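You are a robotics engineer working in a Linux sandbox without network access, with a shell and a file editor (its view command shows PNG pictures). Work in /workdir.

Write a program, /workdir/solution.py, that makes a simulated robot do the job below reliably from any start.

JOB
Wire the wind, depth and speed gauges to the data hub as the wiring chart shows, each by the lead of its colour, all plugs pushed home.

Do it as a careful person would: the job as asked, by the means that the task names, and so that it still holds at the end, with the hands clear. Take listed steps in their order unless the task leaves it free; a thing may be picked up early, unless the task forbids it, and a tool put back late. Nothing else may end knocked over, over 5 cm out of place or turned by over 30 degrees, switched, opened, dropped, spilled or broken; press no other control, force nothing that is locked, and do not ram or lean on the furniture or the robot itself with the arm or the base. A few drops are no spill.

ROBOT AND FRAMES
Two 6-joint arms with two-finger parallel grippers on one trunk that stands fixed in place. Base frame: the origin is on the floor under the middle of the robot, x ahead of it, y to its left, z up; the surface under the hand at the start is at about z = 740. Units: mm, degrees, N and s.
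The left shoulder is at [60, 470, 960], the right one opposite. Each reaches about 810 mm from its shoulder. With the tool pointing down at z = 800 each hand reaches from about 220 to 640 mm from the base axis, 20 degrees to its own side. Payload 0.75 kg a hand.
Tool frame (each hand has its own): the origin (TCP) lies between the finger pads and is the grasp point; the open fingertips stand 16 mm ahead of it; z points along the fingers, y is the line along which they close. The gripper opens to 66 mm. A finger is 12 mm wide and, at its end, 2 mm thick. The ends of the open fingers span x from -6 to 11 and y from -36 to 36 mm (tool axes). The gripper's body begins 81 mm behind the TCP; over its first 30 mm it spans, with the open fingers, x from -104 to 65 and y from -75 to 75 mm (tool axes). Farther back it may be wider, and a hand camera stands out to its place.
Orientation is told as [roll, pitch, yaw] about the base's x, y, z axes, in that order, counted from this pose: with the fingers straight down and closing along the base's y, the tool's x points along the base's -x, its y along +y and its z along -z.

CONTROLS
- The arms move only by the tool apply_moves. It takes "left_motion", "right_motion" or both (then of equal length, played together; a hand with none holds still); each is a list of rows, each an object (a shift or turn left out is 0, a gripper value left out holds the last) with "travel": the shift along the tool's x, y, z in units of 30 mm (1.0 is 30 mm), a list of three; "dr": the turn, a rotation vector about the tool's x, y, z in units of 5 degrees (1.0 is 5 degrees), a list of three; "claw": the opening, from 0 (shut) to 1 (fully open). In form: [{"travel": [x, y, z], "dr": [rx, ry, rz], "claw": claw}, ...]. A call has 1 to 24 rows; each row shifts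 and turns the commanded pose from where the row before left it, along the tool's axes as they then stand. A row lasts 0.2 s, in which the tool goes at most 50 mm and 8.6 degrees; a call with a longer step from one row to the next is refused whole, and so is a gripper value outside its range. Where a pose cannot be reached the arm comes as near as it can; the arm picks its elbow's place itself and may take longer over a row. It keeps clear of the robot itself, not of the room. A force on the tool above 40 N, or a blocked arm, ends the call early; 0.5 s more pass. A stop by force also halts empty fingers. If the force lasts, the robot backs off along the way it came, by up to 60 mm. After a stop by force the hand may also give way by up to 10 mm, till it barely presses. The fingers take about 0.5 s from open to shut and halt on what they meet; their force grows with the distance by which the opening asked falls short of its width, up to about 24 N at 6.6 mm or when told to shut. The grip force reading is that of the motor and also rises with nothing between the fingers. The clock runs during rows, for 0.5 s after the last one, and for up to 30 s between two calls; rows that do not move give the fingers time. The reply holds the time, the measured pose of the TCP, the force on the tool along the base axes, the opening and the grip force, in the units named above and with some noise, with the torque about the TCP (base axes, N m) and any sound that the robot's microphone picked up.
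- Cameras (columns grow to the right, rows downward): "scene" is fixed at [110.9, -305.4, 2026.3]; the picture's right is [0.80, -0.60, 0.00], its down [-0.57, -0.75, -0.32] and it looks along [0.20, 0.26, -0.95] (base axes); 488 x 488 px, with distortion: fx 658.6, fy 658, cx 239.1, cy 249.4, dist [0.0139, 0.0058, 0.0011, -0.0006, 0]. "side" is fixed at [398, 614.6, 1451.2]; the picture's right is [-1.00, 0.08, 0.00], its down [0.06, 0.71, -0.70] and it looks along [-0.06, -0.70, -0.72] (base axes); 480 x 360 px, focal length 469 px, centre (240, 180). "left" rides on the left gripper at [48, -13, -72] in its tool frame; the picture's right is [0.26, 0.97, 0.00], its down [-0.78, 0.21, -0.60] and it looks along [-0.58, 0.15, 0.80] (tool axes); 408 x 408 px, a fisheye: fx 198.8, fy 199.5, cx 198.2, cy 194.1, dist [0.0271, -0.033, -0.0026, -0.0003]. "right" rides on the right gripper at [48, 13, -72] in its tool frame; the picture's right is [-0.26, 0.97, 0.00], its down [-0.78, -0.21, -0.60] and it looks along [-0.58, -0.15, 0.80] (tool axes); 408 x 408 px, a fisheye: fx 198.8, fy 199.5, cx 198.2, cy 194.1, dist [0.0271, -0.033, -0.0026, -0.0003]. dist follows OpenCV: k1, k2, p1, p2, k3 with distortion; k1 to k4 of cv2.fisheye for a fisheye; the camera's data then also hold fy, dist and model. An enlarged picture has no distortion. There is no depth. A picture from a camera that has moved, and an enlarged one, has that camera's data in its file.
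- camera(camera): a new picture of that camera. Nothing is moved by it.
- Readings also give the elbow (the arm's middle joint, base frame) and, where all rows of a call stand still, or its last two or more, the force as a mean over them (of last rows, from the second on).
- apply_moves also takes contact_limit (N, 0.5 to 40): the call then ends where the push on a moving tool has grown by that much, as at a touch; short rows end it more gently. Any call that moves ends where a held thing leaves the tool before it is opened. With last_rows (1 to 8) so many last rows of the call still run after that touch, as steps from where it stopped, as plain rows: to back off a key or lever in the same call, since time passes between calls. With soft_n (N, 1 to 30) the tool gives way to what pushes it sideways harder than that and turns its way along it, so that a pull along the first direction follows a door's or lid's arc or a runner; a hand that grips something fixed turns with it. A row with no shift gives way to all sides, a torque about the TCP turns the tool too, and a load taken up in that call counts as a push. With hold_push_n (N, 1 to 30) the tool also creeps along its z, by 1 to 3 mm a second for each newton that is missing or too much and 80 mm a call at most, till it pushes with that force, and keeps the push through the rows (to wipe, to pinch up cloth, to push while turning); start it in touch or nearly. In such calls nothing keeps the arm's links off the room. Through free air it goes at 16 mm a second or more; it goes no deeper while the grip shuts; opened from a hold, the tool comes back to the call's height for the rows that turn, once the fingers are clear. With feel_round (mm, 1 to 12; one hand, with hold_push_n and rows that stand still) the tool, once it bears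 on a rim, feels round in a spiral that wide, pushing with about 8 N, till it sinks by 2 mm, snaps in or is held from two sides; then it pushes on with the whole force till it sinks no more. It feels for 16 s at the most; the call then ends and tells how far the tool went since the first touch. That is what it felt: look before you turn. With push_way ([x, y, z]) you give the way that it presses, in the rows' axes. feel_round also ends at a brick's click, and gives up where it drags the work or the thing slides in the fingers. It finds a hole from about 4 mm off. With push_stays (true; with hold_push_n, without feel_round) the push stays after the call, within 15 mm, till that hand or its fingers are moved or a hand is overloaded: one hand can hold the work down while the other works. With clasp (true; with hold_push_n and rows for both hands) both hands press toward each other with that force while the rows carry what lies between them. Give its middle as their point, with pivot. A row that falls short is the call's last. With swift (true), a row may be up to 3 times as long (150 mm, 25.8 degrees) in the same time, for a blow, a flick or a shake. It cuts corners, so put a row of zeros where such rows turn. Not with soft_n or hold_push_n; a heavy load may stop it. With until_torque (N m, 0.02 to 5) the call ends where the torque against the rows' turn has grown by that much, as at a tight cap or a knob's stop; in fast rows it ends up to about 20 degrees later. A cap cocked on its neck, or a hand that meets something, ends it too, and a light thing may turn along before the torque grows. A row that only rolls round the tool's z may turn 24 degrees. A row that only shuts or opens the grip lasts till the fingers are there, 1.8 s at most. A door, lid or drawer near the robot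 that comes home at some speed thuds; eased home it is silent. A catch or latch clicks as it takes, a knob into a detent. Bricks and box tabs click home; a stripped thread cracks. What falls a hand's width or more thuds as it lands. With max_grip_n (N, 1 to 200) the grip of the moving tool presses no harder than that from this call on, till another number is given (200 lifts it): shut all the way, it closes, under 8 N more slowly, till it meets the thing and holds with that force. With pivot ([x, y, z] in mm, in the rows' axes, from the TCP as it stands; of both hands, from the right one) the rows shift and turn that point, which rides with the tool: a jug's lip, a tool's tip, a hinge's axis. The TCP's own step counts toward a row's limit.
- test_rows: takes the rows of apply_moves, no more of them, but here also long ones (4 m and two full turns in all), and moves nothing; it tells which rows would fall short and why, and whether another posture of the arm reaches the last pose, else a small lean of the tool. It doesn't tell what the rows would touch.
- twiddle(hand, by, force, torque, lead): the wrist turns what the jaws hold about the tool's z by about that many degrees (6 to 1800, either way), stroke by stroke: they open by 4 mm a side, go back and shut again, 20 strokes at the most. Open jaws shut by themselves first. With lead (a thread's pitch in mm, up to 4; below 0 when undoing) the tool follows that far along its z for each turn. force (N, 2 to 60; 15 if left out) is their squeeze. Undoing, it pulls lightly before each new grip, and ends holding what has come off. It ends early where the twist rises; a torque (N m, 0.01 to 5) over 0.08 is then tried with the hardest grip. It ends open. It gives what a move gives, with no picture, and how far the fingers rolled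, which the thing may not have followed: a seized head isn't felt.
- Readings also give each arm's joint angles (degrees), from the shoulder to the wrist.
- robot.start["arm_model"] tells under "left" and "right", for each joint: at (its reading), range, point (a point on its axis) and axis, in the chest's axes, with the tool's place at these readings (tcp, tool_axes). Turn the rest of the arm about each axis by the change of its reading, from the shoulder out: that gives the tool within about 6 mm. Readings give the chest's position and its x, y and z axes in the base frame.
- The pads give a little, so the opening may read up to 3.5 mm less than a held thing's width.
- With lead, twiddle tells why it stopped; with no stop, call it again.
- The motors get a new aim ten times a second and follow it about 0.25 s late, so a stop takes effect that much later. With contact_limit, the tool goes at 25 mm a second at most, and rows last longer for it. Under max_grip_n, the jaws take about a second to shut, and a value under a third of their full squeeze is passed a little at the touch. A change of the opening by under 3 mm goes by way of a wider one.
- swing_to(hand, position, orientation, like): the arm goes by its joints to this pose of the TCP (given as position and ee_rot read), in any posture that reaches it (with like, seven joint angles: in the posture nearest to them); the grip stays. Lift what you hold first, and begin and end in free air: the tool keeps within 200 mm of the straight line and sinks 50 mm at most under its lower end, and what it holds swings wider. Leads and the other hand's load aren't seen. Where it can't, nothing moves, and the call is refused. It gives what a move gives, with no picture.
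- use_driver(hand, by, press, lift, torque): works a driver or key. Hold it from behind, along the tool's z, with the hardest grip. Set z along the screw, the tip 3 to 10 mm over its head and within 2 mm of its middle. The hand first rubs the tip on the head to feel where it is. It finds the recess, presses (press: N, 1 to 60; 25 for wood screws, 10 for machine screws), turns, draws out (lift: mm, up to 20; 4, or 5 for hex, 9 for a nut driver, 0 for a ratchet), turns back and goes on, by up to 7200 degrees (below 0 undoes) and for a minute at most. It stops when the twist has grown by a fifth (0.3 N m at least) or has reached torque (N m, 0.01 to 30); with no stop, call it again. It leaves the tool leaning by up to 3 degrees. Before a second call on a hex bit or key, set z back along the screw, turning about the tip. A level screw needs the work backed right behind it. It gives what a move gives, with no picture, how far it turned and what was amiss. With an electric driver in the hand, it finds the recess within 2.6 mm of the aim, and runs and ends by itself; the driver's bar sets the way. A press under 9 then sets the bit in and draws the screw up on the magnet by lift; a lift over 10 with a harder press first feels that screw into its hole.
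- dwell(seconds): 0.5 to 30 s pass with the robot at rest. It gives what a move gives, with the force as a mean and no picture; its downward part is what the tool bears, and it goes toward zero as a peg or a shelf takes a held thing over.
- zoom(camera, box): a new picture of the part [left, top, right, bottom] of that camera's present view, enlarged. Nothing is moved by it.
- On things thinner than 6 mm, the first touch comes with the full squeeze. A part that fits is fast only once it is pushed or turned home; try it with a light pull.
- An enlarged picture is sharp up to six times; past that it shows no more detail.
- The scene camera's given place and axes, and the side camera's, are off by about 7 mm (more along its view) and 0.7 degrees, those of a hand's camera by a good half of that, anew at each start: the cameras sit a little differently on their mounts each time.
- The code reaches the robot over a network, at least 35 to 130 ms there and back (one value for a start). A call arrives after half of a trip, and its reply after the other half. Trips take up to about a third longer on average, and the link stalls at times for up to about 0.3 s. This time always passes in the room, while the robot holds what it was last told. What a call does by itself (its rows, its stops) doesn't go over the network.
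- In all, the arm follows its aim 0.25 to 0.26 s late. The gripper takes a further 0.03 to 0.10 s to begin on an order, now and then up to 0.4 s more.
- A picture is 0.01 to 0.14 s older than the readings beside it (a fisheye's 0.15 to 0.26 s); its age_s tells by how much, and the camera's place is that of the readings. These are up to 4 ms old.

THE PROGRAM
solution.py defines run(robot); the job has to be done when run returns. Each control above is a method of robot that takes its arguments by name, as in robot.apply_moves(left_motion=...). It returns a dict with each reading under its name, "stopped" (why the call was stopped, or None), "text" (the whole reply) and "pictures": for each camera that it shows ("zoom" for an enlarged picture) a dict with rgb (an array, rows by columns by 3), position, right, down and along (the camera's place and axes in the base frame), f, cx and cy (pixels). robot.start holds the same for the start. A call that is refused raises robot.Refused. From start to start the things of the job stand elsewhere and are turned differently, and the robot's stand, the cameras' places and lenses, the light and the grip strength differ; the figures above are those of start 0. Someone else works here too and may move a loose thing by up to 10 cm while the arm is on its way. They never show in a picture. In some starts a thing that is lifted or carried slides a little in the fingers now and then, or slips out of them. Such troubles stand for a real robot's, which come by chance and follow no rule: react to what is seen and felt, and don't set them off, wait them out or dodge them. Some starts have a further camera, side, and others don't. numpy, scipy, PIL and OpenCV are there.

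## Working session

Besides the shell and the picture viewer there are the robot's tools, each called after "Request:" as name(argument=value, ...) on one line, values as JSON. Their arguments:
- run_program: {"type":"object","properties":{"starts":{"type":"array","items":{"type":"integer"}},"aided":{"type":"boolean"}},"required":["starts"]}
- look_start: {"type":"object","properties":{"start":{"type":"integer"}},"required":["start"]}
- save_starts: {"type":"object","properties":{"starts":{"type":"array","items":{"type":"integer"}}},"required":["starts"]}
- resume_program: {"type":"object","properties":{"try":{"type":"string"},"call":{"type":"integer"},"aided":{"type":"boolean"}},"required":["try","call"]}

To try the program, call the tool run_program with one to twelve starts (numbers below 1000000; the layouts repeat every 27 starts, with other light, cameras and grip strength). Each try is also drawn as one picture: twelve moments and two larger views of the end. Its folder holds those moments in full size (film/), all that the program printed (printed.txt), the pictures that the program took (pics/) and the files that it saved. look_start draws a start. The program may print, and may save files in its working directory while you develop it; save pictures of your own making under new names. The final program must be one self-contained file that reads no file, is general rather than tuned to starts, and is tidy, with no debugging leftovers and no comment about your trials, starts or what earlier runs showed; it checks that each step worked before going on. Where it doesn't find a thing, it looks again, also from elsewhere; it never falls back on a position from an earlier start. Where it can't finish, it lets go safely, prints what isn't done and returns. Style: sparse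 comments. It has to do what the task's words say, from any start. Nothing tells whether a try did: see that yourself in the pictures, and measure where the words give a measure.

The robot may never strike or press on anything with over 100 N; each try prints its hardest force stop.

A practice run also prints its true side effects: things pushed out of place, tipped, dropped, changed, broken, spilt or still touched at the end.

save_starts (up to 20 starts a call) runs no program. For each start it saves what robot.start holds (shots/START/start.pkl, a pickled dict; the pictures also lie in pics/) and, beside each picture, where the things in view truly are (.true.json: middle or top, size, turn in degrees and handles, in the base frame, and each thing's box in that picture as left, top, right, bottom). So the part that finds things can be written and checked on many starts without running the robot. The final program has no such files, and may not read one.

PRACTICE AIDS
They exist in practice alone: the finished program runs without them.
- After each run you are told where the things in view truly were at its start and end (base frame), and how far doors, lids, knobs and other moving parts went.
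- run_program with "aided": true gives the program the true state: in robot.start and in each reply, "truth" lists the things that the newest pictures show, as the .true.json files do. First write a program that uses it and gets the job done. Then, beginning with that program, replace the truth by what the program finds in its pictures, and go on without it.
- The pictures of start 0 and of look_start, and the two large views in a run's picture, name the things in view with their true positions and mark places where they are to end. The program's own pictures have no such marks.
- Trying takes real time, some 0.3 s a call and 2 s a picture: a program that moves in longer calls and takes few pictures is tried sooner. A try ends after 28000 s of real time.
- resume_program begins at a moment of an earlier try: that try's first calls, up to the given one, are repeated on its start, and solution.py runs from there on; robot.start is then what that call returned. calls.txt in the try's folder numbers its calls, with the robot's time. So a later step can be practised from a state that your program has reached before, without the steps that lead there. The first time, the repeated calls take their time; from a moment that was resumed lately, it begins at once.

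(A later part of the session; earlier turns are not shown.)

```bash
cd /workdir && cat dev/p1_core.py
```

```text
"""Wires the wind, depth and speed gauges to the data hub as the wiring chart shows.

Lengths are in mm and angles in degrees; a pose is a 4 x 4 matrix. The world frame is the base
frame as the scene camera sees it. Each hand ties its readings to it by looking at the sockets.
"""
from collections import namedtuple
from contextlib import suppress
from itertools import permutations, product

import cv2
import numpy as np
from scipy.ndimage import gaussian_filter1d, map_coordinates
from scipy.spatial.transform import Rotation

TABLE_Z = 740.0
LEFT = np.array([0.0, 1.0, 0.0])
UP = np.array([0.0, 0.0, 1.0])
TOOL_DOWN = np.diag([-1.0, 1.0, -1.0])
FINGERTIP = np.array([4.0, 0.0, 15.5])
FULL_OPENING = 66.0
APPROACH_OPENING = 28.0
TRUNK_CLEARANCE = 240.0
JOINT_PLAY = np.array([0.11, 0.72, 0.26, 0.0, 0.15, 0.0])
JOINT_GRAIN = 0.03
JOINT_STIFFNESS = np.array([36.0, 80.0, 70.0, 27.0, 40.0, 15.0])

# Panel frame: origin in the hub's middle socket, x into the socket, z up.
SOCKET_HEIGHT = 42.0
HUB_SOCKETS = (55.0, 0.0, -55.0)
GAUGE_SOCKETS = (137.5, -137.5, -237.5)
SOCKETS = HUB_SOCKETS + GAUGE_SOCKETS
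RING_OUTER, RING_INNER = 9.85, 6.44
DISPLAY_MIDDLE = np.array([43.0, 0.0, 50.0])
DISPLAYS = DISPLAY_MIDDLE + np.outer(GAUGE_SOCKETS, LEFT)
DISPLAY_UP = np.array([0.893, 0.0, 0.450])
DISPLAY_HALF = (35.3, 27.1)
CHART_FOOT = np.array([107.0, 0.0, -SOCKET_HEIGHT])
CHART_UP = np.array([0.5, 0.0, 0.866])
COLOURS = ("red", "yellow", "blue")

# Plug frame: origin in the middle of the body's front face, x along the pin.
PIN_LENGTH = 10.0
PLUG_MIDDLE = np.array([-17.0, 0.0, 0.0])
PLUG_HALF = 8.0
BODY_PROFILE = ((0.0, 7.9, 4.0), (-30.4, 8.0, 4.0), (-34.8, 4.95, 3.2))
SLEEVE_PROFILE = ((-34.8, 4.2, 2.0), (-45.0, 2.95, 2.0))
SLEEVE_END = np.array([-45.0, 0.0, 0.0])
PLUG_FACETS = 20
CABLE_LENGTH = 360.0
CABLE_HALF = 2.0
CABLE_STEP = 5.0


class Trouble(Exception):
    """A step didn't work and has to be tried anew."""


# ---------------------------------------------------------------- geometry

def turn(vector):
    return Rotation.from_rotvec(vector, degrees=True).as_matrix()


def turn_vector(matrix):
    return Rotation.from_matrix(matrix).as_rotvec(degrees=True)


def pose(position=(0, 0, 0), rotation=np.eye(3)):
    result = np.eye(4)
    result[:3, :3], result[:3, 3] = rotation, position
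    return result


def level_pose(position, heading):
    return pose(position, turn([0, 0, heading]))


def heading_of(frame):
    return np.degrees(np.arctan2(frame[1, 0], frame[0, 0]))


def wrap(angle):
    return (angle + 180) % 360 - 180


def inv(frame):
    return np.linalg.inv(frame)


def apply(frame, points):
    return np.asarray(points, float) @ frame[:3, :3].T + frame[:3, 3]


def raised(frame, height):
    return pose(height * UP) @ frame


def unit(vectors):
    return vectors / (np.linalg.norm(vectors, axis=-1, keepdims=True) + 1e-12)


class View:
    """A picture with its camera."""

    def __init__(self, data, correction=np.eye(4)):
        self.rgb = np.asarray(data["rgb"])
        axes = Rotation.from_matrix(np.array([data["right"], data["down"], data["along"]], float).T)
        self.frame = correction @ pose(data["position"], axes.as_matrix())
        self.focal = np.array([data["f"], data.get("fy", data["f"])], float)
        self.centre = np.array([data["cx"], data["cy"]], float) - 0.5
        self.dist = np.array(data.get("dist", np.zeros(5)), float)
        self.fisheye = data.get("model") == "fisheye"

    @property
    def eye(self):
        return self.frame[:3, 3]

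    def project(self, points):
        x, y, z = np.moveaxis((np.asarray(points, float) - self.eye) @ self.frame[:3, :3], -1, 0)
        k = self.dist
        if self.fisheye:
            radius = np.hypot(x, y) + 1e-9
            angle = np.minimum(np.arctan2(radius, z), 1.5)
            scale = angle * np.polyval([k[3], k[2], k[1], k[0], 1], angle ** 2) / radius
            u, v = x * scale, y * scale
        else:
            x, y = x / np.maximum(z, 1e-3), y / np.maximum(z, 1e-3)
            r2 = np.minimum(x * x + y * y, 4.0)
            scale = np.polyval([k[4], k[1], k[0], 1], r2)
            u = x * scale + 2 * k[2] * x * y + k[3] * (r2 + 2 * x * x)
            v = y * scale + 2 * k[3] * x * y + k[2] * (r2 + 2 * y * y)
        return np.stack([u, v], -1) * self.focal + self.centre

    def ray(self, pixels):
        """The directions of pixels of a fisheye's or an enlarged picture."""
        flat = (pixels - self.centre) / self.focal
        if self.fisheye:
            flat = cv2.fisheye.undistortPoints(flat.reshape(-1, 1, 2), np.eye(3), self.dist).reshape(flat.shape)
        return unit(np.insert(flat, 2, 1, axis=-1) @ self.frame[:3, :3].T)

    def inside(self, pixels, margin=1.0):
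        size = np.array(self.rgb.shape[1::-1])
        return np.all((pixels >= margin) & (pixels <= size - 1 - margin), axis=-1)

    def box(self, points):
        """The square part of this picture that holds the points."""
        pixels = self.project(points)
        size = np.array(self.rgb.shape[1::-1])
        low, high = np.clip(pixels.min(0), 0, size), np.clip(pixels.max(0), 0, size)
        side = np.clip((high - low).max(), size.min() / 6, size.min())
        corner = np.clip((low + high - side) / 2, 0, size - side)
        return [int(v) for v in np.concatenate([corner, corner + side])]

    def sample(self, points):
        """The colours seen at a grid of points, and which of the points are in the picture."""
        pixels = self.project(points)
        grid = np.clip(pixels, -9, 9999).astype(np.float32)
        return cv2.remap(self.rgb, grid, None, cv2.INTER_LINEAR), self.inside(pixels)


def plane_grid(origin, first, second, shape):
    rows, columns = np.indices(shape)
    return origin + rows[..., None] * np.asarray(first) + columns[..., None] * np.asarray(second)


def cube(middle, half):
    return np.asarray(middle) + (np.indices((2, 2, 2)).reshape(3, -1).T * 2 - 1) * half


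# ---------------------------------------------------------------- fitting shapes to edges

def find_edges(signal, pixels, normals, reach, least_step):
    """The steepest rise of the signal along each normal, within reach (pixels)."""
    steps = np.linspace(-1, 1, 33)
    lines = pixels[:, None] + normals[:, None] * (reach[:, None] * steps)[..., None]
    values = map_coordinates(signal, [lines[..., 1], lines[..., 0]], order=1, mode="nearest")
    slope = gaussian_filter1d(values, 1.6, axis=1, order=1)
    best = (slope * (1 - 0.3 * steps ** 2))[:, 1:-1].argmax(1) + 1
    row = np.arange(len(pixels))
    before, peak, after = (slope[row, best + k] for k in (-1, 0, 1))
    shift = np.clip(0.5 * (before - after) / (before - 2 * peak + after - 1e-9), -1, 1)
    rise = values[row, np.minimum(best + 8, 32)] - values[row, np.maximum(best - 8, 0)]
    good = (rise > least_step) & (best > 1) & (best < 31)
    return pixels + normals * ((best + shift - 16) / 16 * reach)[:, None], good


def fit_shape(frame, pivot, spread, pictures, outline, reaches, least_step):
    """Moves a shape until its outline lies on the pictures' edges.

    pivot is the frame in which the correction is reckoned, and spread its expected size (shifts,
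    then turns). pictures holds pairs of a view and its signal. outline(view, frame) gives points
    of the shape and, in the picture, the normals toward their bright side. Returns the new frame
    and, for each picture, the points and whether they lie on an edge.
    """
    spread = np.asarray(spread, float)
    local = inv(pivot) @ frame

    def moved(x):
        return pivot @ pose(x[:3] * spread[:3], turn(x[3:] * spread[3:])) @ local

    def misses(x):
        now = moved(x)
        return np.concatenate([((view.project(apply(now, points)) - found) * normals).sum(1) / noise
                               for view, points, normals, found, _, noise in edges])

    x = np.zeros(6)
    for reach in reaches:
        edges = []
        for view, signal in pictures:
            points, normals = outline(view, moved(x))
            places = apply(moved(x), points)
            pixels = view.project(places)
            scale = view.focal[0] / np.linalg.norm(places - view.eye, axis=1)
            found, good = find_edges(signal, pixels, normals, np.maximum(reach * scale, 2.5), least_step)
            good &= view.inside(pixels, 3)
            edges.append((view, points, normals, found, good, np.maximum(0.3 * reach * scale, 0.6)))
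        usable = np.concatenate([edge[4] for edge in edges])
        for _ in range(4):
            miss = misses(x)
            slopes = np.stack([(misses(x + 1e-3 * e) - miss) / 1e-3 for e in np.eye(6)], 1)
            weighted = slopes.T * (0.5 * usable / (1 + miss ** 2) ** 2)
            x = x - np.linalg.solve(weighted @ slopes + np.eye(6), weighted @ miss + x)
    hits = usable & (np.abs(misses(x)) < 1.3)
    parts = np.split(hits, np.cumsum([len(edge[1]) for edge in edges])[:-1])
    return moved(x), [(edge[1], part) for edge, part in zip(edges, parts)]


# ---------------------------------------------------------------- the panel

def panel_marks():
    """Points on the edges of the socket rings and the displays, with the way to the bright side."""
    angles = np.linspace(0, 2 * np.pi, 32, endpoint=False)
    radial = np.stack([0 * angles, np.cos(angles), np.sin(angles)], 1)
    along = np.linspace(-0.8, 0.8, 12)[:, None]
    points, ways = [], []
    for y in SOCKETS:
        points += [y * LEFT + RING_OUTER * radial, y * LEFT + RING_INNER * radial]
        ways += [-radial, radial]
    wide, high = DISPLAY_HALF[0] * LEFT, DISPLAY_HALF[1] * DISPLAY_UP
    for y in GAUGE_SOCKETS:
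        for out, side in ((wide, high), (-wide, high), (high, wide), (-high, wide)):
            points.append(DISPLAY_MIDDLE + y * LEFT + out + along * side)
            ways.append(np.tile(-unit(out), (len(along), 1)))
    points, ways = np.vstack(points), np.vstack(ways)
    faces = np.where(points[:, :1] > 1, np.cross(DISPLAY_UP, LEFT), [1.0, 0.0, 0.0])
    return points, ways, np.cross(faces, ways)


def panel_outline(view, frame):
    points, ways, tangents = panel_marks()
    pixels = view.project(apply(frame, points))
    normals = unit(view.project(apply(frame, points + 0.1 * tangents)) - pixels)[:, ::-1] * [1, -1]
    across = view.project(apply(frame, points + 0.1 * ways)) - pixels
    return points, normals * np.sign((normals * across).sum(1))[:, None]


def display_outline(view, frame):
    points, normals = panel_outline(view, frame)
    return points[points[:, 0] > 1], normals[points[:, 0] > 1]


def paleness(rgb):
    return cv2.GaussianBlur(rgb.min(2).astype(np.float32), (0, 0), 0.6)


def ring_shares(marks):
    """For each socket, the largest share of its ring's edge that one picture confirmed."""
    return {y: max(hits[np.linalg.norm(points - [0, y, 0], axis=1) < 11].mean() for points, hits in marks)
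            for y in SOCKETS}


def display_template(sight, plane, cell):
    """How a display shows on a plane through its middle: bright, in a dark frame."""
    spots = plane_grid([-30 * cell, -30 * cell, 0], [cell, 0, 0], [0, cell, 0], (61, 61)) @ plane[:3, :3].T
    normal = np.cross(DISPLAY_UP, LEFT)
    spots -= np.multiply.outer(spots @ normal / (sight @ normal), sight)
    beyond = np.maximum(np.abs(spots @ LEFT) - DISPLAY_HALF[0], np.abs(spots @ DISPLAY_UP) - DISPLAY_HALF[1])
    inside, around = beyond < -1, (beyond > 1) & (beyond < 5.5)
    return inside / inside.sum() - around / around.sum()


def spot_panel(view, near, half, lean=0.0):
    """The rough pose of the panel, sought in a rectangle that leans so far: three displays in a row."""
    cell, best = 2.0, (20, None)
    plane = pose(DISPLAY_MIDDLE, turn(-lean * LEFT))
    templates = [display_template(middle - apply(inv(near), view.eye), plane, cell) for middle in DISPLAYS]
    spots = plane_grid([-half[0] - 60, -half[1] - 300, 0], [cell, 0, 0], [0, cell, 0], np.add(half, (60, 300)))
    for heading in np.arange(-16, 17, 2.0):
        frame = near @ plane @ level_pose([0, 0, 0], heading)
        colours, seen = view.sample(apply(frame, spots))
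        each = [np.roll(cv2.filter2D(colours[..., 1], cv2.CV_32F, template) * seen, -round(y / cell), 1)
                for y, template in zip(GAUGE_SOCKETS, templates)]
        loose = [cv2.dilate(likeness, np.ones((3, 7))) for likeness in each]
        score = np.mean([*loose, np.min(loose, 0), np.mean(each, 0)], 0)[30:-30, 150:-150]
        if score.max() > best[0]:
            shift = spots[30:-30, 150:-150][np.unravel_index(score.argmax(), score.shape)]
            best = (score.max(), frame @ pose(shift) @ inv(plane))
    return best[1]


def fit_displays(views, rough, pivot, spread):
    """The panel's pose from the displays' edges, and the share of them that bears it out."""
    pictures = [(view, paleness(view.rgb)) for view in views]
    panel, marks = fit_shape(rough, pivot, spread, pictures, display_outline, (8, 6, 4, 3), 25)
    return panel, np.any([hits for _, hits in marks], 0).mean()


def spot_rings(view, panel):
    """Where rings show on the panel's front plane, as (y, z) in the panel's frame."""
    cell = 0.7
    grid = plane_grid([0, -320, -55], [0, 0, cell], [0, cell, 0], (158, 770))
    colours, seen = view.sample(apply(panel, grid))
    picture = np.log(paleness(colours) + 25)
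    radius = np.hypot(*(np.indices((39, 39)) - 19)) * cell
    score = np.full(picture.shape, -1.0, np.float32)
    for scale in (0.82, 0.9, 1.0, 1.1, 1.2):
        ring = (radius > RING_INNER * scale) & (radius < RING_OUTER * scale)
        template = cv2.GaussianBlur(ring.astype(np.float32), (0, 0), 1.2)
        match = cv2.matchTemplate(picture, template, cv2.TM_CCOEFF_NORMED)
        score[19:-19, 19:-19] = np.maximum(score[19:-19, 19:-19], match)
    peaks = (score == cv2.dilate(score, np.ones((21, 21)))) & (score > 0.5) & seen
    return grid[peaks][:, 1:]


def match_rings(view, panel):
    """The panel's rough pose in a hand's picture, from the spacing of the rings in it."""
    spots, sockets = spot_rings(view, panel), np.array(SOCKETS)
    eye = apply(inv(panel), view.eye)
    seen = unit(np.insert(spots, 0, 0, axis=1) - eye)
    spread = np.array([15, 15, 10, 4, 4, 4.0])
    pivot = pose(view.eye, panel[:3, :3])

    def sight_lines(x):
        places = np.outer(sockets, LEFT) - eye
        return unit(places @ turn(x[3:] * spread[3:]).T + x[:3] * spread[:3])

    best = (np.inf, None)
    for spot in range(len(spots)):
        for socket in np.flatnonzero(np.abs(sockets - spots[spot, 0]) < 60):
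            x, pairs = np.zeros(6), np.array([[socket], [spot]])
            for gate in (0.07, 0.04, 0.02, 0.012):
                for _ in range(2):
                    lines = sight_lines(x)[pairs[0]]
                    miss = (lines - seen[pairs[1]]).ravel() / 0.004
                    slopes = np.stack([(sight_lines(x + 1e-3 * e)[pairs[0]] - lines).ravel() / 4e-6
                                       for e in np.eye(6)], 1)
                    x = x - np.linalg.solve(slopes.T @ slopes + np.eye(6), slopes.T @ miss + x)
                gaps = np.linalg.norm(sight_lines(x)[:, None] - seen, axis=2)
                near = np.flatnonzero(gaps.min(1) < gate)
                pairs = np.array([near, gaps.argmin(1)[near]])
            cost = x @ x - 10 * len(near)
            if len(near) >= 3 and cost < best[0]:
                best = (cost, pivot @ pose(x[:3] * spread[:3], turn(x[3:] * spread[3:])) @ inv(pivot) @ panel)
    return best[1]


# ---------------------------------------------------------------- plugs

def solid(profile):
    angles = np.arange(PLUG_FACETS) * 2 * np.pi / PLUG_FACETS
    circle = np.stack([np.cos(angles), np.sin(angles)], 1).round(9)
    return np.vstack([np.insert(half * np.sign(circle) * np.abs(circle) ** (2 / squareness), 0, x, axis=1)
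                      for x, half, squareness in profile])


BODY, SLEEVE = solid(BODY_PROFILE), solid(SLEEVE_PROFILE)


def tint(rgb, colour):
    """How strongly each pixel shows a lead's colour."""
    red, green, blue = np.moveaxis(rgb.astype(np.float32), -1, 0)
    return {"red": red - (green + blue) / 2, "yellow": (red + green) / 2 - blue, "blue": blue - red}[colour]


def colour_masks(balanced):
    """The pixels of each lead's colour, in a picture whose pale ground is 1 in all channels."""
    hue, saturation, value = np.moveaxis(cv2.cvtColor(np.float32(balanced), cv2.COLOR_RGB2HSV), -1, 0)
    lit = value > 0.22
    glaring = (value > 0.95) & (saturation > 0.25) & (np.abs(hue - 62) < 11)
    return {"red": lit & (saturation > 0.42) & (np.abs(wrap(hue - 355)) < 17),
            "yellow": lit & (saturation > 0.33) & (np.abs(hue - 46) < 15) | glaring,
            "blue": lit & (saturation > 0.30) & (np.abs(hue - 222) < 22)}


def plug_outline(view, frame):
    """The body's outline, and the black sleeve's where the body lies behind it."""
    hulls = []
    for corners in (BODY, SLEEVE):
        pixels = view.project(apply(frame, corners)).astype(np.float32)
        order = cv2.convexHull(pixels, returnPoints=False)[:, 0]
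        hulls.append((corners[order], pixels[order]))
    millimetre = view.focal[0] / np.linalg.norm(frame[:3, 3] - view.eye)
    from_behind = apply(inv(frame), view.eye)[0] < SLEEVE[0, 0]
    points, normals = [], []
    for (corners, pixels), (_, other), sign in zip(hulls, hulls[::-1], (1, -1)):
        for a, b, start, end in zip(corners, np.roll(corners, -1, 0), pixels, np.roll(pixels, -1, 0)):
            normal = unit(end - start)[::-1] * [1, -1]
            normal *= sign * np.sign((pixels.mean(0) - start) @ normal)
            count = round(np.linalg.norm(end - start) / millimetre / 0.6)
            for t in (np.arange(count) + 0.5) / max(count, 1):
                depth = cv2.pointPolygonTest(other, tuple(map(float, start + t * (end - start))), True)
                shown = sign > 0 or (from_behind and max(a[0], b[0]) > SLEEVE[0, 0] - 1)
                if shown and -sign * depth > 0.8 * millimetre:
                    points.append(a + t * (b - a))
                    normals.append(normal)
    return np.array(points), np.array(normals)


def fit_plug(view, colour, frame, spread, reaches):
    """A plug's pose in an enlarged picture, and the share of its outline that bears it out."""
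    signal = cv2.GaussianBlur(tint(view.rgb, colour), (0, 0), 0.8)
    pivot = frame @ pose([-20, 0, 0])
    frame, marks = fit_shape(frame, pivot, spread, [(view, signal)], plug_outline, reaches, 10)
    return frame, marks[0][1].mean()


def white_of(colours):
    """The colour of the pale ground among the colours."""
    paler = colours.min(1) >= np.percentile(colours.min(1), 55)
    return np.median(colours[paler], 0) + 1


class TopView:
    """A level rectangle of the counter as the views show it, seen from straight above."""
    CELL = 1.25
    COUNTER_CAST = np.array([1.0, 0.98, 1.06])

    def __init__(self, views, frame, half):
        self.frame = frame
        shape = tuple(int(2 * h / self.CELL) for h in half)
        self.grid = apply(frame, plane_grid([-half[0], -half[1], 0], [self.CELL, 0, 0], [0, self.CELL, 0], shape))
        self.eyes = np.array([view.eye for view in views])
        pictures, seen = map(np.array, zip(*(view.sample(self.grid) for view in views)))
        if not seen.any(axis=(1, 2)).all():
            raise Trouble("the counter isn't in the picture")
        self.source = np.argmax([unit(self.grid - view.eye) @ view.frame[:3, 2] for view in views] + seen, 0)
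        self.whites = [white_of(picture[part]) * self.COUNTER_CAST for picture, part in zip(pictures, seen)]
        self.rgb = np.choose(self.source[..., None], [picture / white for picture, white in zip(pictures, self.whites)])
        self.masks = colour_masks(self.rgb)
        self.dark = np.float32(np.clip(2.2 - 4.0 * self.rgb.max(2), 0, 1) * seen.any(0))

    def cells(self, points):
        return np.round((points - self.grid[0, 0]) @ self.frame[:3, :2] / self.CELL).astype(np.int32)

    def at(self, picture, points):
        """A picture's values at points of the rectangle."""
        return picture[tuple(np.moveaxis(np.clip(self.cells(points), 0, np.array(picture.shape[:2]) - 1), -1, 0))]

    def beneath(self, point):
        """Where a point above the rectangle shows in it."""
        eye = self.eyes[self.at(self.source, point)]
        return eye + (point - eye) * (self.frame[2, 3] - eye[2]) / (point[2] - eye[2])

    def others(self, colour):
        return np.any([mask for name, mask in self.masks.items() if name != colour], 0)

    def front_edge(self):
        """Where the counter ends toward the robot, along the rectangle's x."""
        rows = np.median(self.rgb[:, self.rgb.shape[1] // 5:-self.rgb.shape[1] // 5], 1) * self.COUNTER_CAST
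        foreign = (rows.max(1) > 1.25 * rows.min(1)) | (rows.mean(1) < 0.5)
        last = np.flatnonzero(np.append(True, foreign[:len(foreign) // 2]))[-1]
        return (last - len(rows) / 2) * self.CELL

    def follow(self, colour, plug):
        """Poses along a plug's cable, as far as it shows, each heading back toward the plug."""
        own = cv2.GaussianBlur(np.float32(self.masks[colour]), (0, 0), 1.0)
        shown = own + 0.3 * self.others(colour)
        ahead = np.outer([-3, -6, -9, -12, -16], [1, 0, 0])
        bends = np.arange(-48, 49, 6)
        here = level_pose(self.beneath(apply(plug, SLEEVE_END)), heading_of(plug))
        path = []
        while len(path) * CABLE_STEP < CABLE_LENGTH:
            options = [here @ level_pose([0, 0, 0], bend) for bend in bends]
            scores = [self.at(shown, apply(option, ahead)).mean() for option in options] - 0.002 * np.abs(bends)
            if scores.max() < 0.08:
                break
            here = options[scores.argmax()] @ pose([-CABLE_STEP, 0, 0])
            path.append(here)
        while path and self.at(own, path[-1][:3, 3]) < 0.2:
            path.pop()
        return path

    def stamp(self, corners, heading, eye):
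        """The outline of a part of a plug, as an eye sees it in its share of the rectangle."""
        share = self.grid[::8, ::8][self.source[::8, ::8] == eye]
        sight = (share.mean(0) - self.eyes[eye]) @ self.frame[:3, :3]
        points = (corners - PLUG_MIDDLE) @ turn([0, 0, heading]).T
        flat = (points[:, :2] - points[:, 2:] * sight[:2] / sight[2])[:, ::-1] / self.CELL + 32
        picture = np.zeros((65, 65), np.uint8)
        cv2.fillConvexPoly(picture, cv2.convexHull((flat * 16).astype(np.int32)), 1, shift=4)
        return np.float32(picture)

    def likeness(self, mask, heading, eye):
        """How much each place looks like a plug with this heading: body, black sleeve and cable."""
        sleeve, body, cable = (self.stamp(corners, heading, eye) for corners in
                               (SLEEVE * [1, 0.7, 0.7], BODY, cube([-51, 0, -1], [3, 1, 1])))
        rim = cv2.dilate(body, np.ones((9, 9))) - cv2.dilate(body, np.ones((3, 3)))
        body = np.float32(body > sleeve)
        shape = cv2.filter2D(mask, -1, body / body.sum() - rim / rim.sum(), borderType=cv2.BORDER_REPLICATE)
        tail = cv2.filter2D(self.dark * (1 - mask), -1, sleeve / sleeve.sum())
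        lead = cv2.filter2D(cv2.dilate(mask, np.ones((5, 5))), -1, cable / cable.sum())
        return shape * (0.6 + 0.25 * tail + 0.15 * lead) * (self.source == eye)

    def plugs(self, colour):
        """Plugs of a colour as (score, pose), the best first."""
        mask = np.float32(self.masks[colour])
        headings = np.arange(0, 360, 7.5)
        scores = [sum(self.likeness(mask, heading, eye) for eye in np.unique(self.source[::8, ::8]))
                  for heading in headings]
        best, way = np.max(scores, 0), np.argmax(scores, 0)
        found = []
        while best.max() > 0.35 and len(found) < 8:
            at = np.unravel_index(best.argmax(), best.shape)
            plug = level_pose(self.grid[at], heading_of(self.frame) + headings[way[at]]) @ pose(-PLUG_MIDDLE)
            found.append((float(best[at]), plug))
            offset = np.abs(apply(inv(plug), self.grid) - PLUG_MIDDLE)
            best[(offset[..., 0] < 30) & (offset[..., 1] < 13)] = 0
        return found


# ---------------------------------------------------------------- the chart

def patch(view, frame, half, cell=0.5):
    """The brightness of a rectangle in a frame's x-y plane."""
    shape = (round(2 * half[1] / cell), round(2 * half[0] / cell))
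    colours, _ = view.sample(apply(frame, plane_grid([-half[0], half[1], 0], [0, -cell, 0], [cell, 0, 0], shape)))
    return np.float32(colours[..., 1])


def sheet(middle, right, up):
    """The frame of a flat label."""
    normal = unit(np.cross(right, up))
    return pose(middle, np.stack([right, np.cross(normal, right), normal], 1))


def chart_lines(view, panel):
    """For each colour, the frames of the left and the right end of its line on the chart."""
    grid = apply(panel, plane_grid(CHART_FOOT + 330 * CHART_UP + 300 * LEFT, -CHART_UP, -LEFT, (290, 700)))
    colours, _ = view.sample(grid)
    lines = {}
    for colour, mask in colour_masks((colours / white_of(colours[60:230, 280:420].reshape(-1, 3))) ** 1.5).items():
        bar = cv2.blur(np.float32(mask), (101, 7))
        bar -= np.maximum(np.roll(bar, 17, 0), np.roll(bar, -17, 0))
        parts = cv2.connectedComponents(cv2.dilate(np.uint8(mask), np.ones((3, 7))))[1]
        line = grid[mask & (parts == parts.flat[(bar * mask).argmax()])]
        if bar.max() < 0.5 or not 120 < np.ptp(line[:, 1]) < 190:
            raise Trouble(f"the {colour} line on the chart isn't to be seen")
        middle = line.mean(0)
        right = np.linalg.svd(line - middle, full_matrices=False)[2][0]
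        right *= -np.sign(right[1])
        ends = np.percentile((line - middle) @ right, [0.5, 99.5])
        lines[colour] = [sheet(middle + end * right, right, panel[:3, :3] @ CHART_UP) for end in ends]
    return lines


def word_match(word, label, widths, heights):
    """How well a word, enlarged by one of these factors each way, shows in a label."""
    return max(cv2.matchTemplate(label, cv2.resize(word, None, fx=width, fy=height), cv2.TM_CCOEFF_NORMED).max()
               for width in widths for height in heights)


def read_wiring(view, panel):
    """Which colour each socket takes, by likening the chart's labels to the writing over the sockets."""
    matches = {}
    for colour, (start, end) in chart_lines(view, panel).items():
        name = patch(view, start @ pose([-54, 0, 0]), (58, 24))
        number = patch(view, end @ pose([91, 0, 0]), (19, 24))
        for y in SOCKETS:
            top = panel @ sheet(DISPLAY_MIDDLE + y * LEFT, -LEFT, DISPLAY_UP)
            if y in GAUGE_SOCKETS:
                title = -patch(view, top @ pose([0, 17, 0]), (32, 8.5))
                matches[y, colour] = word_match(title, name, np.arange(1.35, 1.65, 0.04), (1.4, 1.55, 1.7))
            else:
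                digit = patch(view, top @ pose([0, -23, 0]), (10, 17))
                matches[y, colour] = word_match(digit, number, (1.0, 1.15, 1.3), (0.85, 0.95, 1.05))
    wiring = {}
    for sockets in (GAUGE_SOCKETS, HUB_SOCKETS):
        readings = sorted((np.mean([matches[pair] for pair in zip(sockets, order)]), order)
                          for order in permutations(COLOURS))
        (second, _), (best, order) = readings[-2:]
        if best < 0.5 or best - second < 0.04:
            raise Trouble("the chart's labels aren't clear")
        wiring.update(zip(sockets, order))
    return wiring
```

```bash
cd /workdir && cat dev/p2_arm.py; cat dev/faults.py; cat dev/wrap2.py | head -150
```

```text
# ---------------------------------------------------------------- the arms

class Chain:
    """An arm's kinematics, in the frame of its readings."""

    def __init__(self, start, side):
        model = start["arm_model"][side]
        chest = pose(start["chest position"], np.array(start["chest axes"], float).T)
        self.joints = np.flatnonzero(np.linalg.norm(model["axis"], axis=1) > 0.5)
        self.home = np.array(model["at"], float)[self.joints]
        self.limits = np.array(model["range"], float)[self.joints].T
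        self.points = apply(chest, model["point"])[self.joints]
        self.axes = unit(np.array(model["axis"], float)[self.joints] @ chest[:3, :3].T)
        tool = Rotation.from_matrix(np.array(model["tool_axes"], float).T).as_matrix()
        self.tool = chest @ pose(model["tcp"], tool)

    def links(self, angles):
        """The joints' axes and points, and the tool's pose."""
        link, axes, points = np.eye(4), [], []
        for rotation, axis, point in zip(turn(self.axes * (angles - self.home)[:, None]), self.axes, self.points):
            axes.append(link[:3, :3] @ axis)
            points.append(apply(link, point))
            link = link @ pose(point - rotation @ point, rotation)
        return axes, points, link @ self.tool

    def forward(self, angles):
        """The tool's pose, and how it changes with each joint."""
        axes, points, tool = self.links(angles)
        return tool, np.hstack([np.radians(np.cross(axes, tool[:3, 3] - points)), axes]).T

    def solve(self, target, angles):
        """The joint angles for a pose, next to the given ones; None if it is out of reach."""
        for _ in range(25):
            tool, slopes = self.forward(angles)
            miss = np.append(target[:3, 3] - tool[:3, 3], turn_vector(target[:3, :3] @ tool[:3, :3].T))
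            if np.abs(miss).max() < 0.01:
                return angles
            step = np.linalg.solve(slopes.T @ slopes + 1e-3 * np.eye(6), slopes.T @ miss)
            angles = np.clip(angles + step * min(1, 25 / np.abs(step).max()), *self.limits)
        return None

    def stretch(self, target):
        """How far the wrist's middle lies from the shoulder for a pose."""
        return np.linalg.norm(apply(target @ inv(self.tool), self.points[4]) - self.points[1])

    def ease(self, target):
        """By how many degrees a pose keeps clear of joint limits, straight joints and the trunk."""
        angles = self.solve(target, self.home)
        if angles is None:
            return -90.0
        room = np.minimum(angles - self.limits[0], self.limits[1] - angles).min()
        elbow = np.linalg.norm(self.links(angles)[1][2][:2])
        return min(room - 4, angles[2] - 38, angles[4] - 20, (elbow - TRUNK_CLEARANCE) / 3)


def straight_path(start, targets, step):
    for end in targets:
        shift, rotation = end[:3, 3] - start[:3, 3], turn_vector(start[:3, :3].T @ end[:3, :3])
        count = int(max(np.linalg.norm(shift) / step, np.linalg.norm(rotation) / min(step, 5.0))) + 1
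        for share in np.arange(1, count + 1) / count:
            yield pose(start[:3, 3] + share * shift, start[:3, :3] @ turn(share * rotation))
        start = end


class Hand:
    """An arm with its gripper and camera, steered in the world frame."""

    def __init__(self, robot, side):
        self.robot, self.side = robot, side
        self.sign = 1 if side == "left" else -1
        self.chain = Chain(robot.start, side)
        self.reply = robot.start
        self.lens = robot.start["pictures"][side]
        self.mount = inv(self.read_pose()) @ View(self.lens).frame
        self.mount_shift = np.zeros(3)
        self.tilt, self.shift = np.eye(3), np.zeros(3)
        self.slack, self.push, self.lag = np.zeros((3, 6))
        self.heard_snap = False

    def read(self, name):
        return self.reply[f"{self.side}_{name}"]

    def read_pose(self):
        rotation = Rotation.from_euler("xyz", self.read("ee_rot"), degrees=True).as_matrix()
        return pose(self.read("position"), rotation @ TOOL_DOWN)

    def to_world(self, reading):
        return pose(reading[:3, 3] + self.shift, self.tilt @ reading[:3, :3])

    def to_reading(self, world):
        return pose(world[:3, 3] - self.shift, self.tilt.T @ world[:3, :3])

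    @property
    def pose(self):
        return self.to_world(self.read_pose())

    @property
    def width(self):
        return self.read("gripper_width")

    def ease(self, target):
        return self.chain.ease(self.to_reading(target))

    def near(self, target, margin):
        return self.chain.stretch(self.to_reading(target)) < 590 - margin

    def correct(self, change, views=()):
        """Takes in that the hand, and the views it has just taken, truly stand changed by this."""
        reading, truly = self.read_pose(), change @ self.pose
        self.tilt, self.shift = truly[:3, :3] @ reading[:3, :3].T, truly[:3, 3] - reading[:3, 3]
        for view in views:
            view.frame = change @ view.frame

    def play(self, rows):
        for first in range(0, len(rows), 24):
            try:
                self.reply = self.robot.apply_moves(**{f"{self.side}_motion": rows[first:first + 24]})
            except self.robot.Refused as refusal:
                raise Trouble(f"a move was refused: {refusal}") from refusal
            self.heard_snap |= "snap" in self.reply["text"]
            if self.reply["stopped"]:
                self.slack, self.push, self.lag = np.zeros((3, 6))
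                raise Trouble(f"the {self.side} hand was stopped: {self.reply['stopped']}")

    def angles(self):
        angles = self.chain.solve(self.read_pose(), np.array(self.read("joint angles"))[self.chain.joints])
        if angles is None:
            raise Trouble(f"the {self.side} arm is at the end of its reach")
        return angles

    def move(self, *targets, step=24.0, opening=None, rest=0, way=None, force=0.0):
        """Takes the TCP along straight lines, adding to each joint what its friction swallows.

        way is a direction in which the hand may meet something, and force a further push in it.
        The joints' aims then stay ahead of the hand, and the next free move takes that back.
        """
        angles, slack, before = self.angles(), self.slack, self.push + self.lag
        aim = self.chain.forward(angles + slack + before)[0]
        push, lag = np.zeros((2, 6))
        if way is not None:
            slopes = self.chain.forward(angles)[1]
            push = force * way @ slopes[:3] / JOINT_STIFFNESS
            lag = self.lag - np.linalg.solve(slopes, np.append(way * (way @ slopes[:3] @ self.lag), np.zeros(3)))
        places = list(straight_path(self.read_pose(), [self.to_reading(target) for target in targets], step))
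        rows = []
        for count, place in enumerate(places, 1):
            wanted = self.chain.solve(place, angles)
            if wanted is None:
                raise Trouble(f"the way is out of the {self.side} arm's reach")
            moving = np.abs(wanted - angles) > JOINT_GRAIN
            slack = np.where(moving, np.sign(wanted - angles) * JOINT_PLAY, slack)
            angles = np.where(moving, wanted, angles)
            lead = before + (push + lag - before) * count / len(places)
            for goal in straight_path(aim, [self.chain.forward(angles + slack + lead)[0]], 45.0):
                change = inv(aim) @ goal
                rows.append({"travel": (change[:3, 3] / 30).tolist(), "dr": (turn_vector(change[:3, :3]) / 5).tolist()})
                aim = goal
        if opening is not None:
            rows[0]["claw"] = opening / FULL_OPENING
        self.slack, self.push, self.lag = slack, push, lag
        self.play(rows + [{"travel": [0, 0, 0]}] * rest)
        if way is not None:
            self.lag = lag + angles - self.angles()
        elif np.linalg.norm(self.pose[:3, 3] - targets[-1][:3, 3]) > 35:
            raise Trouble(f"the {self.side} hand fell short")

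    def grip(self, opening):
        self.play([{"claw": opening / FULL_OPENING}])

    def retreat(self):
        """Lets go and draws the hand up and toward its shoulder, whatever its posture."""
        self.grip(APPROACH_OPENING)
        now = self.read_pose()
        way = unit(unit(self.chain.points[1] - now[:3, 3]) + 2 * UP)
        self.play([{"travel": (0.5 * way @ now[:3, :3]).tolist()}] * 5)

    def view(self, data):
        reading = View(data).frame @ inv(self.mount)
        return View(data, self.to_world(reading) @ pose(self.mount_shift) @ inv(reading))

    def look(self):
        return self.view(self.robot.camera(camera=self.side)["pictures"][self.side])

    def zoom(self, box):
        return self.view(self.robot.zoom(camera=self.side, box=box)["pictures"]["zoom"])

    def box(self, points):
        """The part of the camera's picture that holds the points."""
        whole = View(self.lens)
        whole.frame = self.pose @ pose(self.mount_shift) @ self.mount
        return whole.box(points)

    def find_fingertips(self, stations):
        """Finds how the camera sits on the hand, from the open fingertips: dark at every station."""
        across = np.array([0, self.width / 2, 0])
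        box = self.box(apply(self.pose, cube(FINGERTIP, [10, 44, 8])))
        brightness = 0
        for station in stations:
            self.move(station, rest=2)
            view = self.zoom(box)
            brightness = np.maximum(brightness, cv2.GaussianBlur(view.rgb.max(2), (0, 0), 1.0))
        view.frame = self.mount
        pixels = np.argwhere(brightness < 0.6 * np.percentile(brightness, 70))[:, ::-1]
        rays = []
        for side in (across, -across):
            root, end = view.project(FINGERTIP + side + [[0, 0, -22] + 0.25 * side, [0, 0, 0]])
            near = pixels[np.linalg.norm(pixels - end, axis=1) < np.linalg.norm(root - end)]
            if not len(near):
                return False
            rays.append(view.ray(near[(near @ (end - root)).argmax()]))
        depths = np.linalg.lstsq(np.stack([rays[0], -rays[1]], 1), 2 * across, rcond=None)[0]
        seen = view.eye + depths[:, None] * rays
        shift = FINGERTIP - seen.mean(0)
        if np.linalg.norm(shift) > 16 or np.abs(seen[0] - seen[1] - 2 * across).max() > 1.8:
            return False
        self.mount_shift = shift
        return True

    def panorama(self):
        """The camera's picture at three times its size, its half beyond the fingers made sharp tile by tile."""
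        view = self.look()
        tile = np.array(view.rgb.shape[1::-1]) // 4
        view.rgb = cv2.resize(np.float32(view.rgb), None, fx=3, fy=3)
        view.focal, view.centre = 3 * view.focal, 3 * view.centre + 1
        for corner in list(np.ndindex(4, 2)) * tile:
            part = self.zoom([*corner.tolist(), *(corner + tile).tolist()])
            pixels = 3 * corner + np.indices(3 * tile).T
            colours, seen = part.sample(view.eye + 500 * view.ray(pixels))
            at = tuple(pixels[seen].T[::-1])
            lit = view.rgb[at].max(1) > 20
            view.rgb[at] = colours[seen] * (view.rgb[at][lit].sum() / (colours[seen][lit].sum() + 1))
        return view

    def look_down(self, panel):
        """A sharp picture from high up, set right by the displays in it."""
        view = self.panorama()
        rough, eye = spot_panel(view, panel, (70, 70), lean=50), pose(view.eye)
        if rough is None:
            raise Trouble(f"the {self.side} hand doesn't see the gauges")
        skew = Rotation.align_vectors(*(unit(apply(frame, DISPLAYS) - view.eye) for frame in (rough, panel)))[0]
        rough = eye @ pose(rotation=skew.as_matrix()) @ inv(eye) @ panel
        seen, share = fit_displays([view], rough, eye, [6, 6, 6, 2, 2, 2])
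        if share < 0.7:
            raise Trouble(f"the {self.side} hand doesn't see the gauges clearly")
        view.frame = panel @ inv(seen) @ view.frame
        return view

    def find_sockets(self, panel, view):
        """Corrects the hand's pose, however far off, by the rings in its view; tells whether it could."""
        seen = match_rings(view, panel)
        if seen is None:
            return False
        self.correct(panel @ inv(seen), [view])
        shares = self.sight_panel(panel, [view], [8, 8, 8, 3, 3, 3], (3, 2, 1, 1))
        return sum(share > 0.6 for share in shares.values()) >= 3

    def sight_panel(self, panel, views, spread, reaches):
        """Corrects the hand's pose by the panel's edges in its views; tells how well each ring showed."""
        pictures = [(view, paleness(view.rgb)) for view in views]
        seen, marks = fit_shape(panel, pose(self.pose[:3, 3]), spread, pictures, panel_outline, reaches, 15)
        shares = ring_shares(marks)
        if max(shares.values()) > 0.3:
            self.correct(panel @ inv(seen), views)
        return shares


# ================================================================ FAULTS
_rng = np.random.default_rng()
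_F = {'push': 0, 'line': 0, 'hide': 0, 'rec': 0, 'pick': 0}
_when = dict(zip(('half', 'shift', 'drop'), _rng.permutation(5)[:3] + 1))
_ph0 = Job.push_home
def _ph(j, hand, socket):
    if not _F.get('again'):
        _F['push'] += 1
        if _F['push'] == _when['half']:
            say('FAULT half pushed')
            hand.move(j.aim(socket, 7), step=1.0, rest=3, way=socket[:3, 0], force=3)
            hand.move(hand.pose, rest=2)
            return True
    return _ph0(j, hand, socket)
Job.push_home = _ph
_pa0 = Job.push_again
def _pa(j, *a):
    _F['again'] = True
    try: return _pa0(j, *a)
    finally: _F['again'] = False
Job.push_again = _pa
_pi0 = Job.plug_in
def _pi(j, hand, y, grip):
    _F['line'] += 1
    if _F['line'] == _when['shift']:
        d = _rng.choice([-1, 1]) * 13
        e = _rng.uniform(-6, 6); say('FAULT shift', d, e); hand.correct(pose([0, d, e]))
    if _F['line'] == _when['drop']:
        say('FAULT drop')
        j.carry(hand, j.socket(y, j.roll_for(hand, grip, y)) @ pose([-STAND_OFF - PIN_LENGTH, 0, 0]))
        hand.grip(24); hand.grip(0)
        _F['rec'] = 1
    return _pi0(j, hand, y, grip)
Job.plug_in = _pi
_rc0 = Job.recover
def _rc(j, hand):
    if _F['rec'] == 1:
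        _F['rec'] = 2; say('FAULT recover'); raise Trouble('injected')
    return _rc0(j, hand)
Job.recover = _rc
_lp0 = Job.loose_plugs
def _lp(j, colour):
    if len(j.gaps) == 5 and j.anchors(colour) and _F['hide'] < len(j.misses) + 99 and not _F.get('hidden'):
        say('FAULT hide', colour); return []
    return _lp0(j, colour)
Job.loose_plugs = _lp
_hp0 = Job.hidden_plug
def _hp(j, c):
    _F['hidden'] = True
    return _hp0(j, c)
Job.hidden_plug = _hp

_trace(Hand, 'retreat', lambda r, h, *a: f"{h.pose[:3, 3]}")

_rel = lambda j, T: "({:.0f},{:.0f} h{:.0f})".format(*j.local(middle_of(T))[:2], heading_of(T))
_trace(Job, 'find_panel', lambda r, j: fp(r))
def _px(j, p):
    return tuple(int(v) for v in (((p - j.top.grid[0, 0]) @ j.top.frame[:3, :2]) / j.top.CELL).round()[::-1])
def _draw(j, marks=()):
    im = np.ascontiguousarray(np.uint8(np.clip(j.top.rgb[..., ::-1] * 180, 0, 255)))
    for p, col in [(p, (0, 255, 0)) for ps in j.loose.values() for p in ps] + list(marks):
        cv2.arrowedLine(im, _px(j, apply(p, [-35, 0, 0])), _px(j, apply(p, [10, 0, 0])), col, 1, tipLength=0.2)
    cv2.imwrite(f"dbg/top{_STATE['top']:03d}.png", im[::-1, ::-1])
def _sv(r, j):
    _STATE['top'] = _STATE['calls']; _draw(j)
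    return ' '.join(c[0] + ':' + ''.join(_rel(j, p) for p in ps) for c, ps in sorted(j.loose.items()) if ps) + f" gaps { {y: round(float(g), 1) for y, g in j.gaps.items()} } z{j.top.eyes[0, 2]:.0f} {r}" + (" PROUD" if not all(map(j.is_home, j.gaps)) else '')
_trace(Job, 'take_stock', lambda r, j, v: _sv(r, j))
_g0 = Job.gap
def _g(j, v, y):
    r = _g0(j, v, y); _STATE.setdefault('gaps', {})[y] = r; return r
Job.gap = _g
_trace(Job, 'read_chart', lambda r, j: f"{r} " + ('OK' if r == _W else 'WRONG CHART'))
_W = {55.0: "yellow", -137.5: "yellow", 0.0: "blue", 137.5: "blue", -55.0: "red", -237.5: "red"}
_trace(Hand, 'look_down', lambda r, h, *a: f"{h.side} eye {r.eye} was {(h.pose @ pose(h.mount_shift) @ h.mount)[:3, 3]}")
_trace(Hand, 'find_sockets', lambda r, h, *a: f"{h.side} {r} shift {h.shift} tilt {turn_vector(h.tilt)}")
_rw0 = read_wiring
def read_wiring(view, panel):
    try: return _rw0(view, panel)
    except Trouble as e:
        say('read_wiring TROUBLE', e); raise
_fd0 = fit_displays
def fit_displays(*a):
    r = _fd0(*a); say('   displays', round(r[1], 2), fp(r[0])); return r
def _gp(g): return f"pitch {np.degrees(np.arcsin(np.hypot(g[0,2], g[1,2]))):.0f}{' flip' if g[0,0] > 0 else ''}"
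def _pl(r, j, c, p, y, aside, limit):
    if r is None: return f"NONE {c} {_rel(j, p)} -> {y} {aside} {limit}"
    h = r[1]
    _draw(j, [(h.pose, (255, 0, 255))] + ([(r[3], (255, 255, 255))] if r[3] is not None else []))
    return f"{c} {_rel(j, p)} -> {y}: {r[0].side} {_gp(r[2])} " + ('ASIDE ' if aside else '') + (f'CABLE{h.behind:.0f} ' if h.behind else '') + (f'cost {h.cost:.0f} open {h.opening:.0f} ' if h.cost else '') + (f"RELAY to {_rel(j, r[3])}" if r[3] is not None else f"roll {j.roll_for(r[0], r[2], y)}")
_trace(Job, 'plan', _pl)
_trace(Job, 'locate', lambda r, j, h, c, p, g: f"{middle_of(r) - middle_of(p)} {wrap(heading_of(r) - heading_of(p)):.0f}")
_trace(Job, 'pick', lambda r, j, h, *a: f"width {h.width}")
_trace(Job, 'sight', lambda r, j, h, y, *a: f"ring {r:.2f} tip {j.pin_tip(h, j.socket(y))} apex {apply(inv(j.held), FINGERTIP)} pitch {np.degrees(np.arcsin(j.held[2,0])):.1f} shift {h.shift} tilt {turn_vector(h.tilt)}")
_trace(Job, 'enter', lambda r, j, h, s, a: f"{r} {a} {j.pin_tip(h, s)}")
_trace(Job, 'push_home', lambda r, j, h, s: f"{r} {j.pin_tip(h, s)}")
_trace(Job, 'hidden_plug', lambda r, j, c: f"{c} {[_rel(j, p) for p in r]}")
_trace(Job, 'locate_cable', lambda r, j, h, c, p: f"{middle_of(r) - middle_of(p)} {wrap(heading_of(r) - heading_of(p)):.0f}")
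_mv0 = Hand.move
def _mv(h, *t, **k):
    _mv0(h, *t, **k)
    j = _STATE.get('job')
    if j is not None and j.held is not None and k.get('step', 24) <= 3:
        tip = j.local(apply(h.pose @ j.held, [PIN_LENGTH, 0, 0])); y = min(SOCKETS, key=lambda y: abs(y - tip[1]))
        say('      tip', tip - [0, y, 0], 'push' if 'way' in k else '', k.get('force', ''), h.read('ft_force'))
Hand.move = _mv
_in0 = Job.__init__
def _in(j, r): _in0(j, r); _STATE['job'] = j
Job.__init__ = _in
for _n in ('seek_ring', 'put_down', 'plug_in', 'recover', 'push_again', 'prepare'): _trace(Job, _n, lambda *a: '')
_fp0 = fit_plug
def fit_plug(*a):
    _STATE['mute'] = a[0].eye[2] > 1050
    r = _fp0(*a)
    if r[1] < 0.65 and not _STATE['mute']: say('   low plug share', round(r[1], 2))
    _STATE['mute'] = False
    return r
_run0 = run
def run(robot):
    robot = _Rec(robot)
    try: _run0(robot)
    finally:
        say('END'); print('calls', _STATE['calls'], 'troubles', _STATE.get('troubles', 0))
_pn0 = Hand.panorama
def _pn(h):
    v = _pn0(h); d = dict(v.__dict__); d['rgb'] = np.float16(d['rgb']); _save('pano', (d, _STATE['job'].panel)); return v
if _os.environ.get('PANO'): Hand.panorama = _pn
```

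```bash
cd /workdir && ls runs/031_start0/dbg | head -300 | tr '\n' ' '; sed -n '/203  319/,/223  354/p' runs/031_start0/log.txt | cut -c1-220
```

```text
005_001_display0.jpg 005_001_display1.jpg 014_002_panel0.jpg 024_003_panel0.jpg 035_004_display0.jpg 042_011_plug0.jpg 060_018_plug0.jpg 068_019_panel0.jpg 068_019_panel1.jpg 068_020_plug0.jpg 071_021_panel0.jpg 071_021_panel1.jpg 071_022_plug0.jpg 088_029_plug0.jpg 105_036_plug0.jpg 116_037_panel0.jpg 116_037_panel1.jpg 116_038_plug0.jpg 126_045_plug0.jpg 134_046_panel0.jpg 134_046_panel1.jpg 134_047_plug0.jpg 137_048_panel0.jpg 137_048_panel1.jpg 137_049_plug0.jpg 140_050_panel0.jpg 140_050_panel1.jpg 140_051_plug0.jpg 143_052_panel0.jpg 143_052_panel1.jpg 143_053_plug0.jpg 146_054_panel0.jpg 146_054_panel1.jpg 146_055_plug0.jpg 162_062_plug0.jpg 181_069_plug0.jpg 189_070_panel0.jpg 189_070_panel1.jpg 189_071_plug0.jpg 192_072_panel0.jpg 192_072_panel1.jpg 192_073_plug0.jpg 207_080_plug0.jpg 217_087_plug0.jpg 228_094_plug0.jpg 240_101_plug0.jpg 285_120_plug0.jpg 296_127_plug0.jpg 298_128_plug0.jpg 300_129_plug0.jpg 342_148_plug0.jpg 359_155_plug0.jpg 369_162_plug0.jpg 380_169_plug0.jpg 392_176_plug0.jpg 431_195_plug0.jpg 467_208_plug0.jpg 469_209_plug0.jpg 477_210_panel0.jpg 477_210_panel1.jpg 477_211_plug0.jpg 480_212_panel0.jpg 480_212_panel1.jpg 480_213_plug0.jpg 493_214_panel0.jpg 493_214_panel1.jpg 493_215_plug0.jpg 496_216_panel0.jpg 496_216_panel1.jpg 496_217_plug0.jpg 499_218_panel0.jpg 499_218_panel1.jpg 499_219_plug0.jpg 502_220_panel0.jpg 502_220_panel1.jpg 502_221_plug0.jpg 536_234_plug0.jpg 556_241_plug0.jpg top038.png top055.png top083.png top100.png top121.png top158.png top177.png top203.png top213.png top223.png top235.png top247.png top262.png top280.png top291.png top313.png top322.png top337.png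 top355.png top365.png top375.png top387.png top399.png top409.png top426.png top445.png top462.png top516.png top532.png top551.png top566.png [203  319] take_stock b:(-62,-291 h22)(-217,-159 h67) y:(-75,-126 h-60) gaps {-237.5: -0.0, 55.0: 0.8, -55.0: 0.8} z2032 True
[203  319] plan yellow (-75,-126 h-60) -> -137.5: right pitch 25 roll 0
[207  328]    low plug share 0.31
[207  328] locate TROUBLE the yellow plug isn't clearly to be seen
[207  328] pick TROUBLE the yellow plug isn't clearly to be seen
[210  332] recover 
[213  336] take_stock b:(-62,-291 h22)(-217,-159 h67) y:(-75,-126 h-60) gaps {-237.5: -0.0, 55.0: 0.8, -55.0: 0.9} z2032 True
[213  336] plan yellow (-75,-126 h-60) -> -137.5: right pitch 25 roll 0
[217  346]    low plug share 0.27
[217  346] locate TROUBLE the yellow plug isn't clearly to be seen
[217  346] pick TROUBLE the yellow plug isn't clearly to be seen
[220  350] recover 
[223  354] take_stock b:(-62,-291 h22)(-217,-159 h67) y:(-75,-126 h-60) gaps {-237.5: -0.0, 55.0: 0.8, -55.0: 0.8} z2032 True
```

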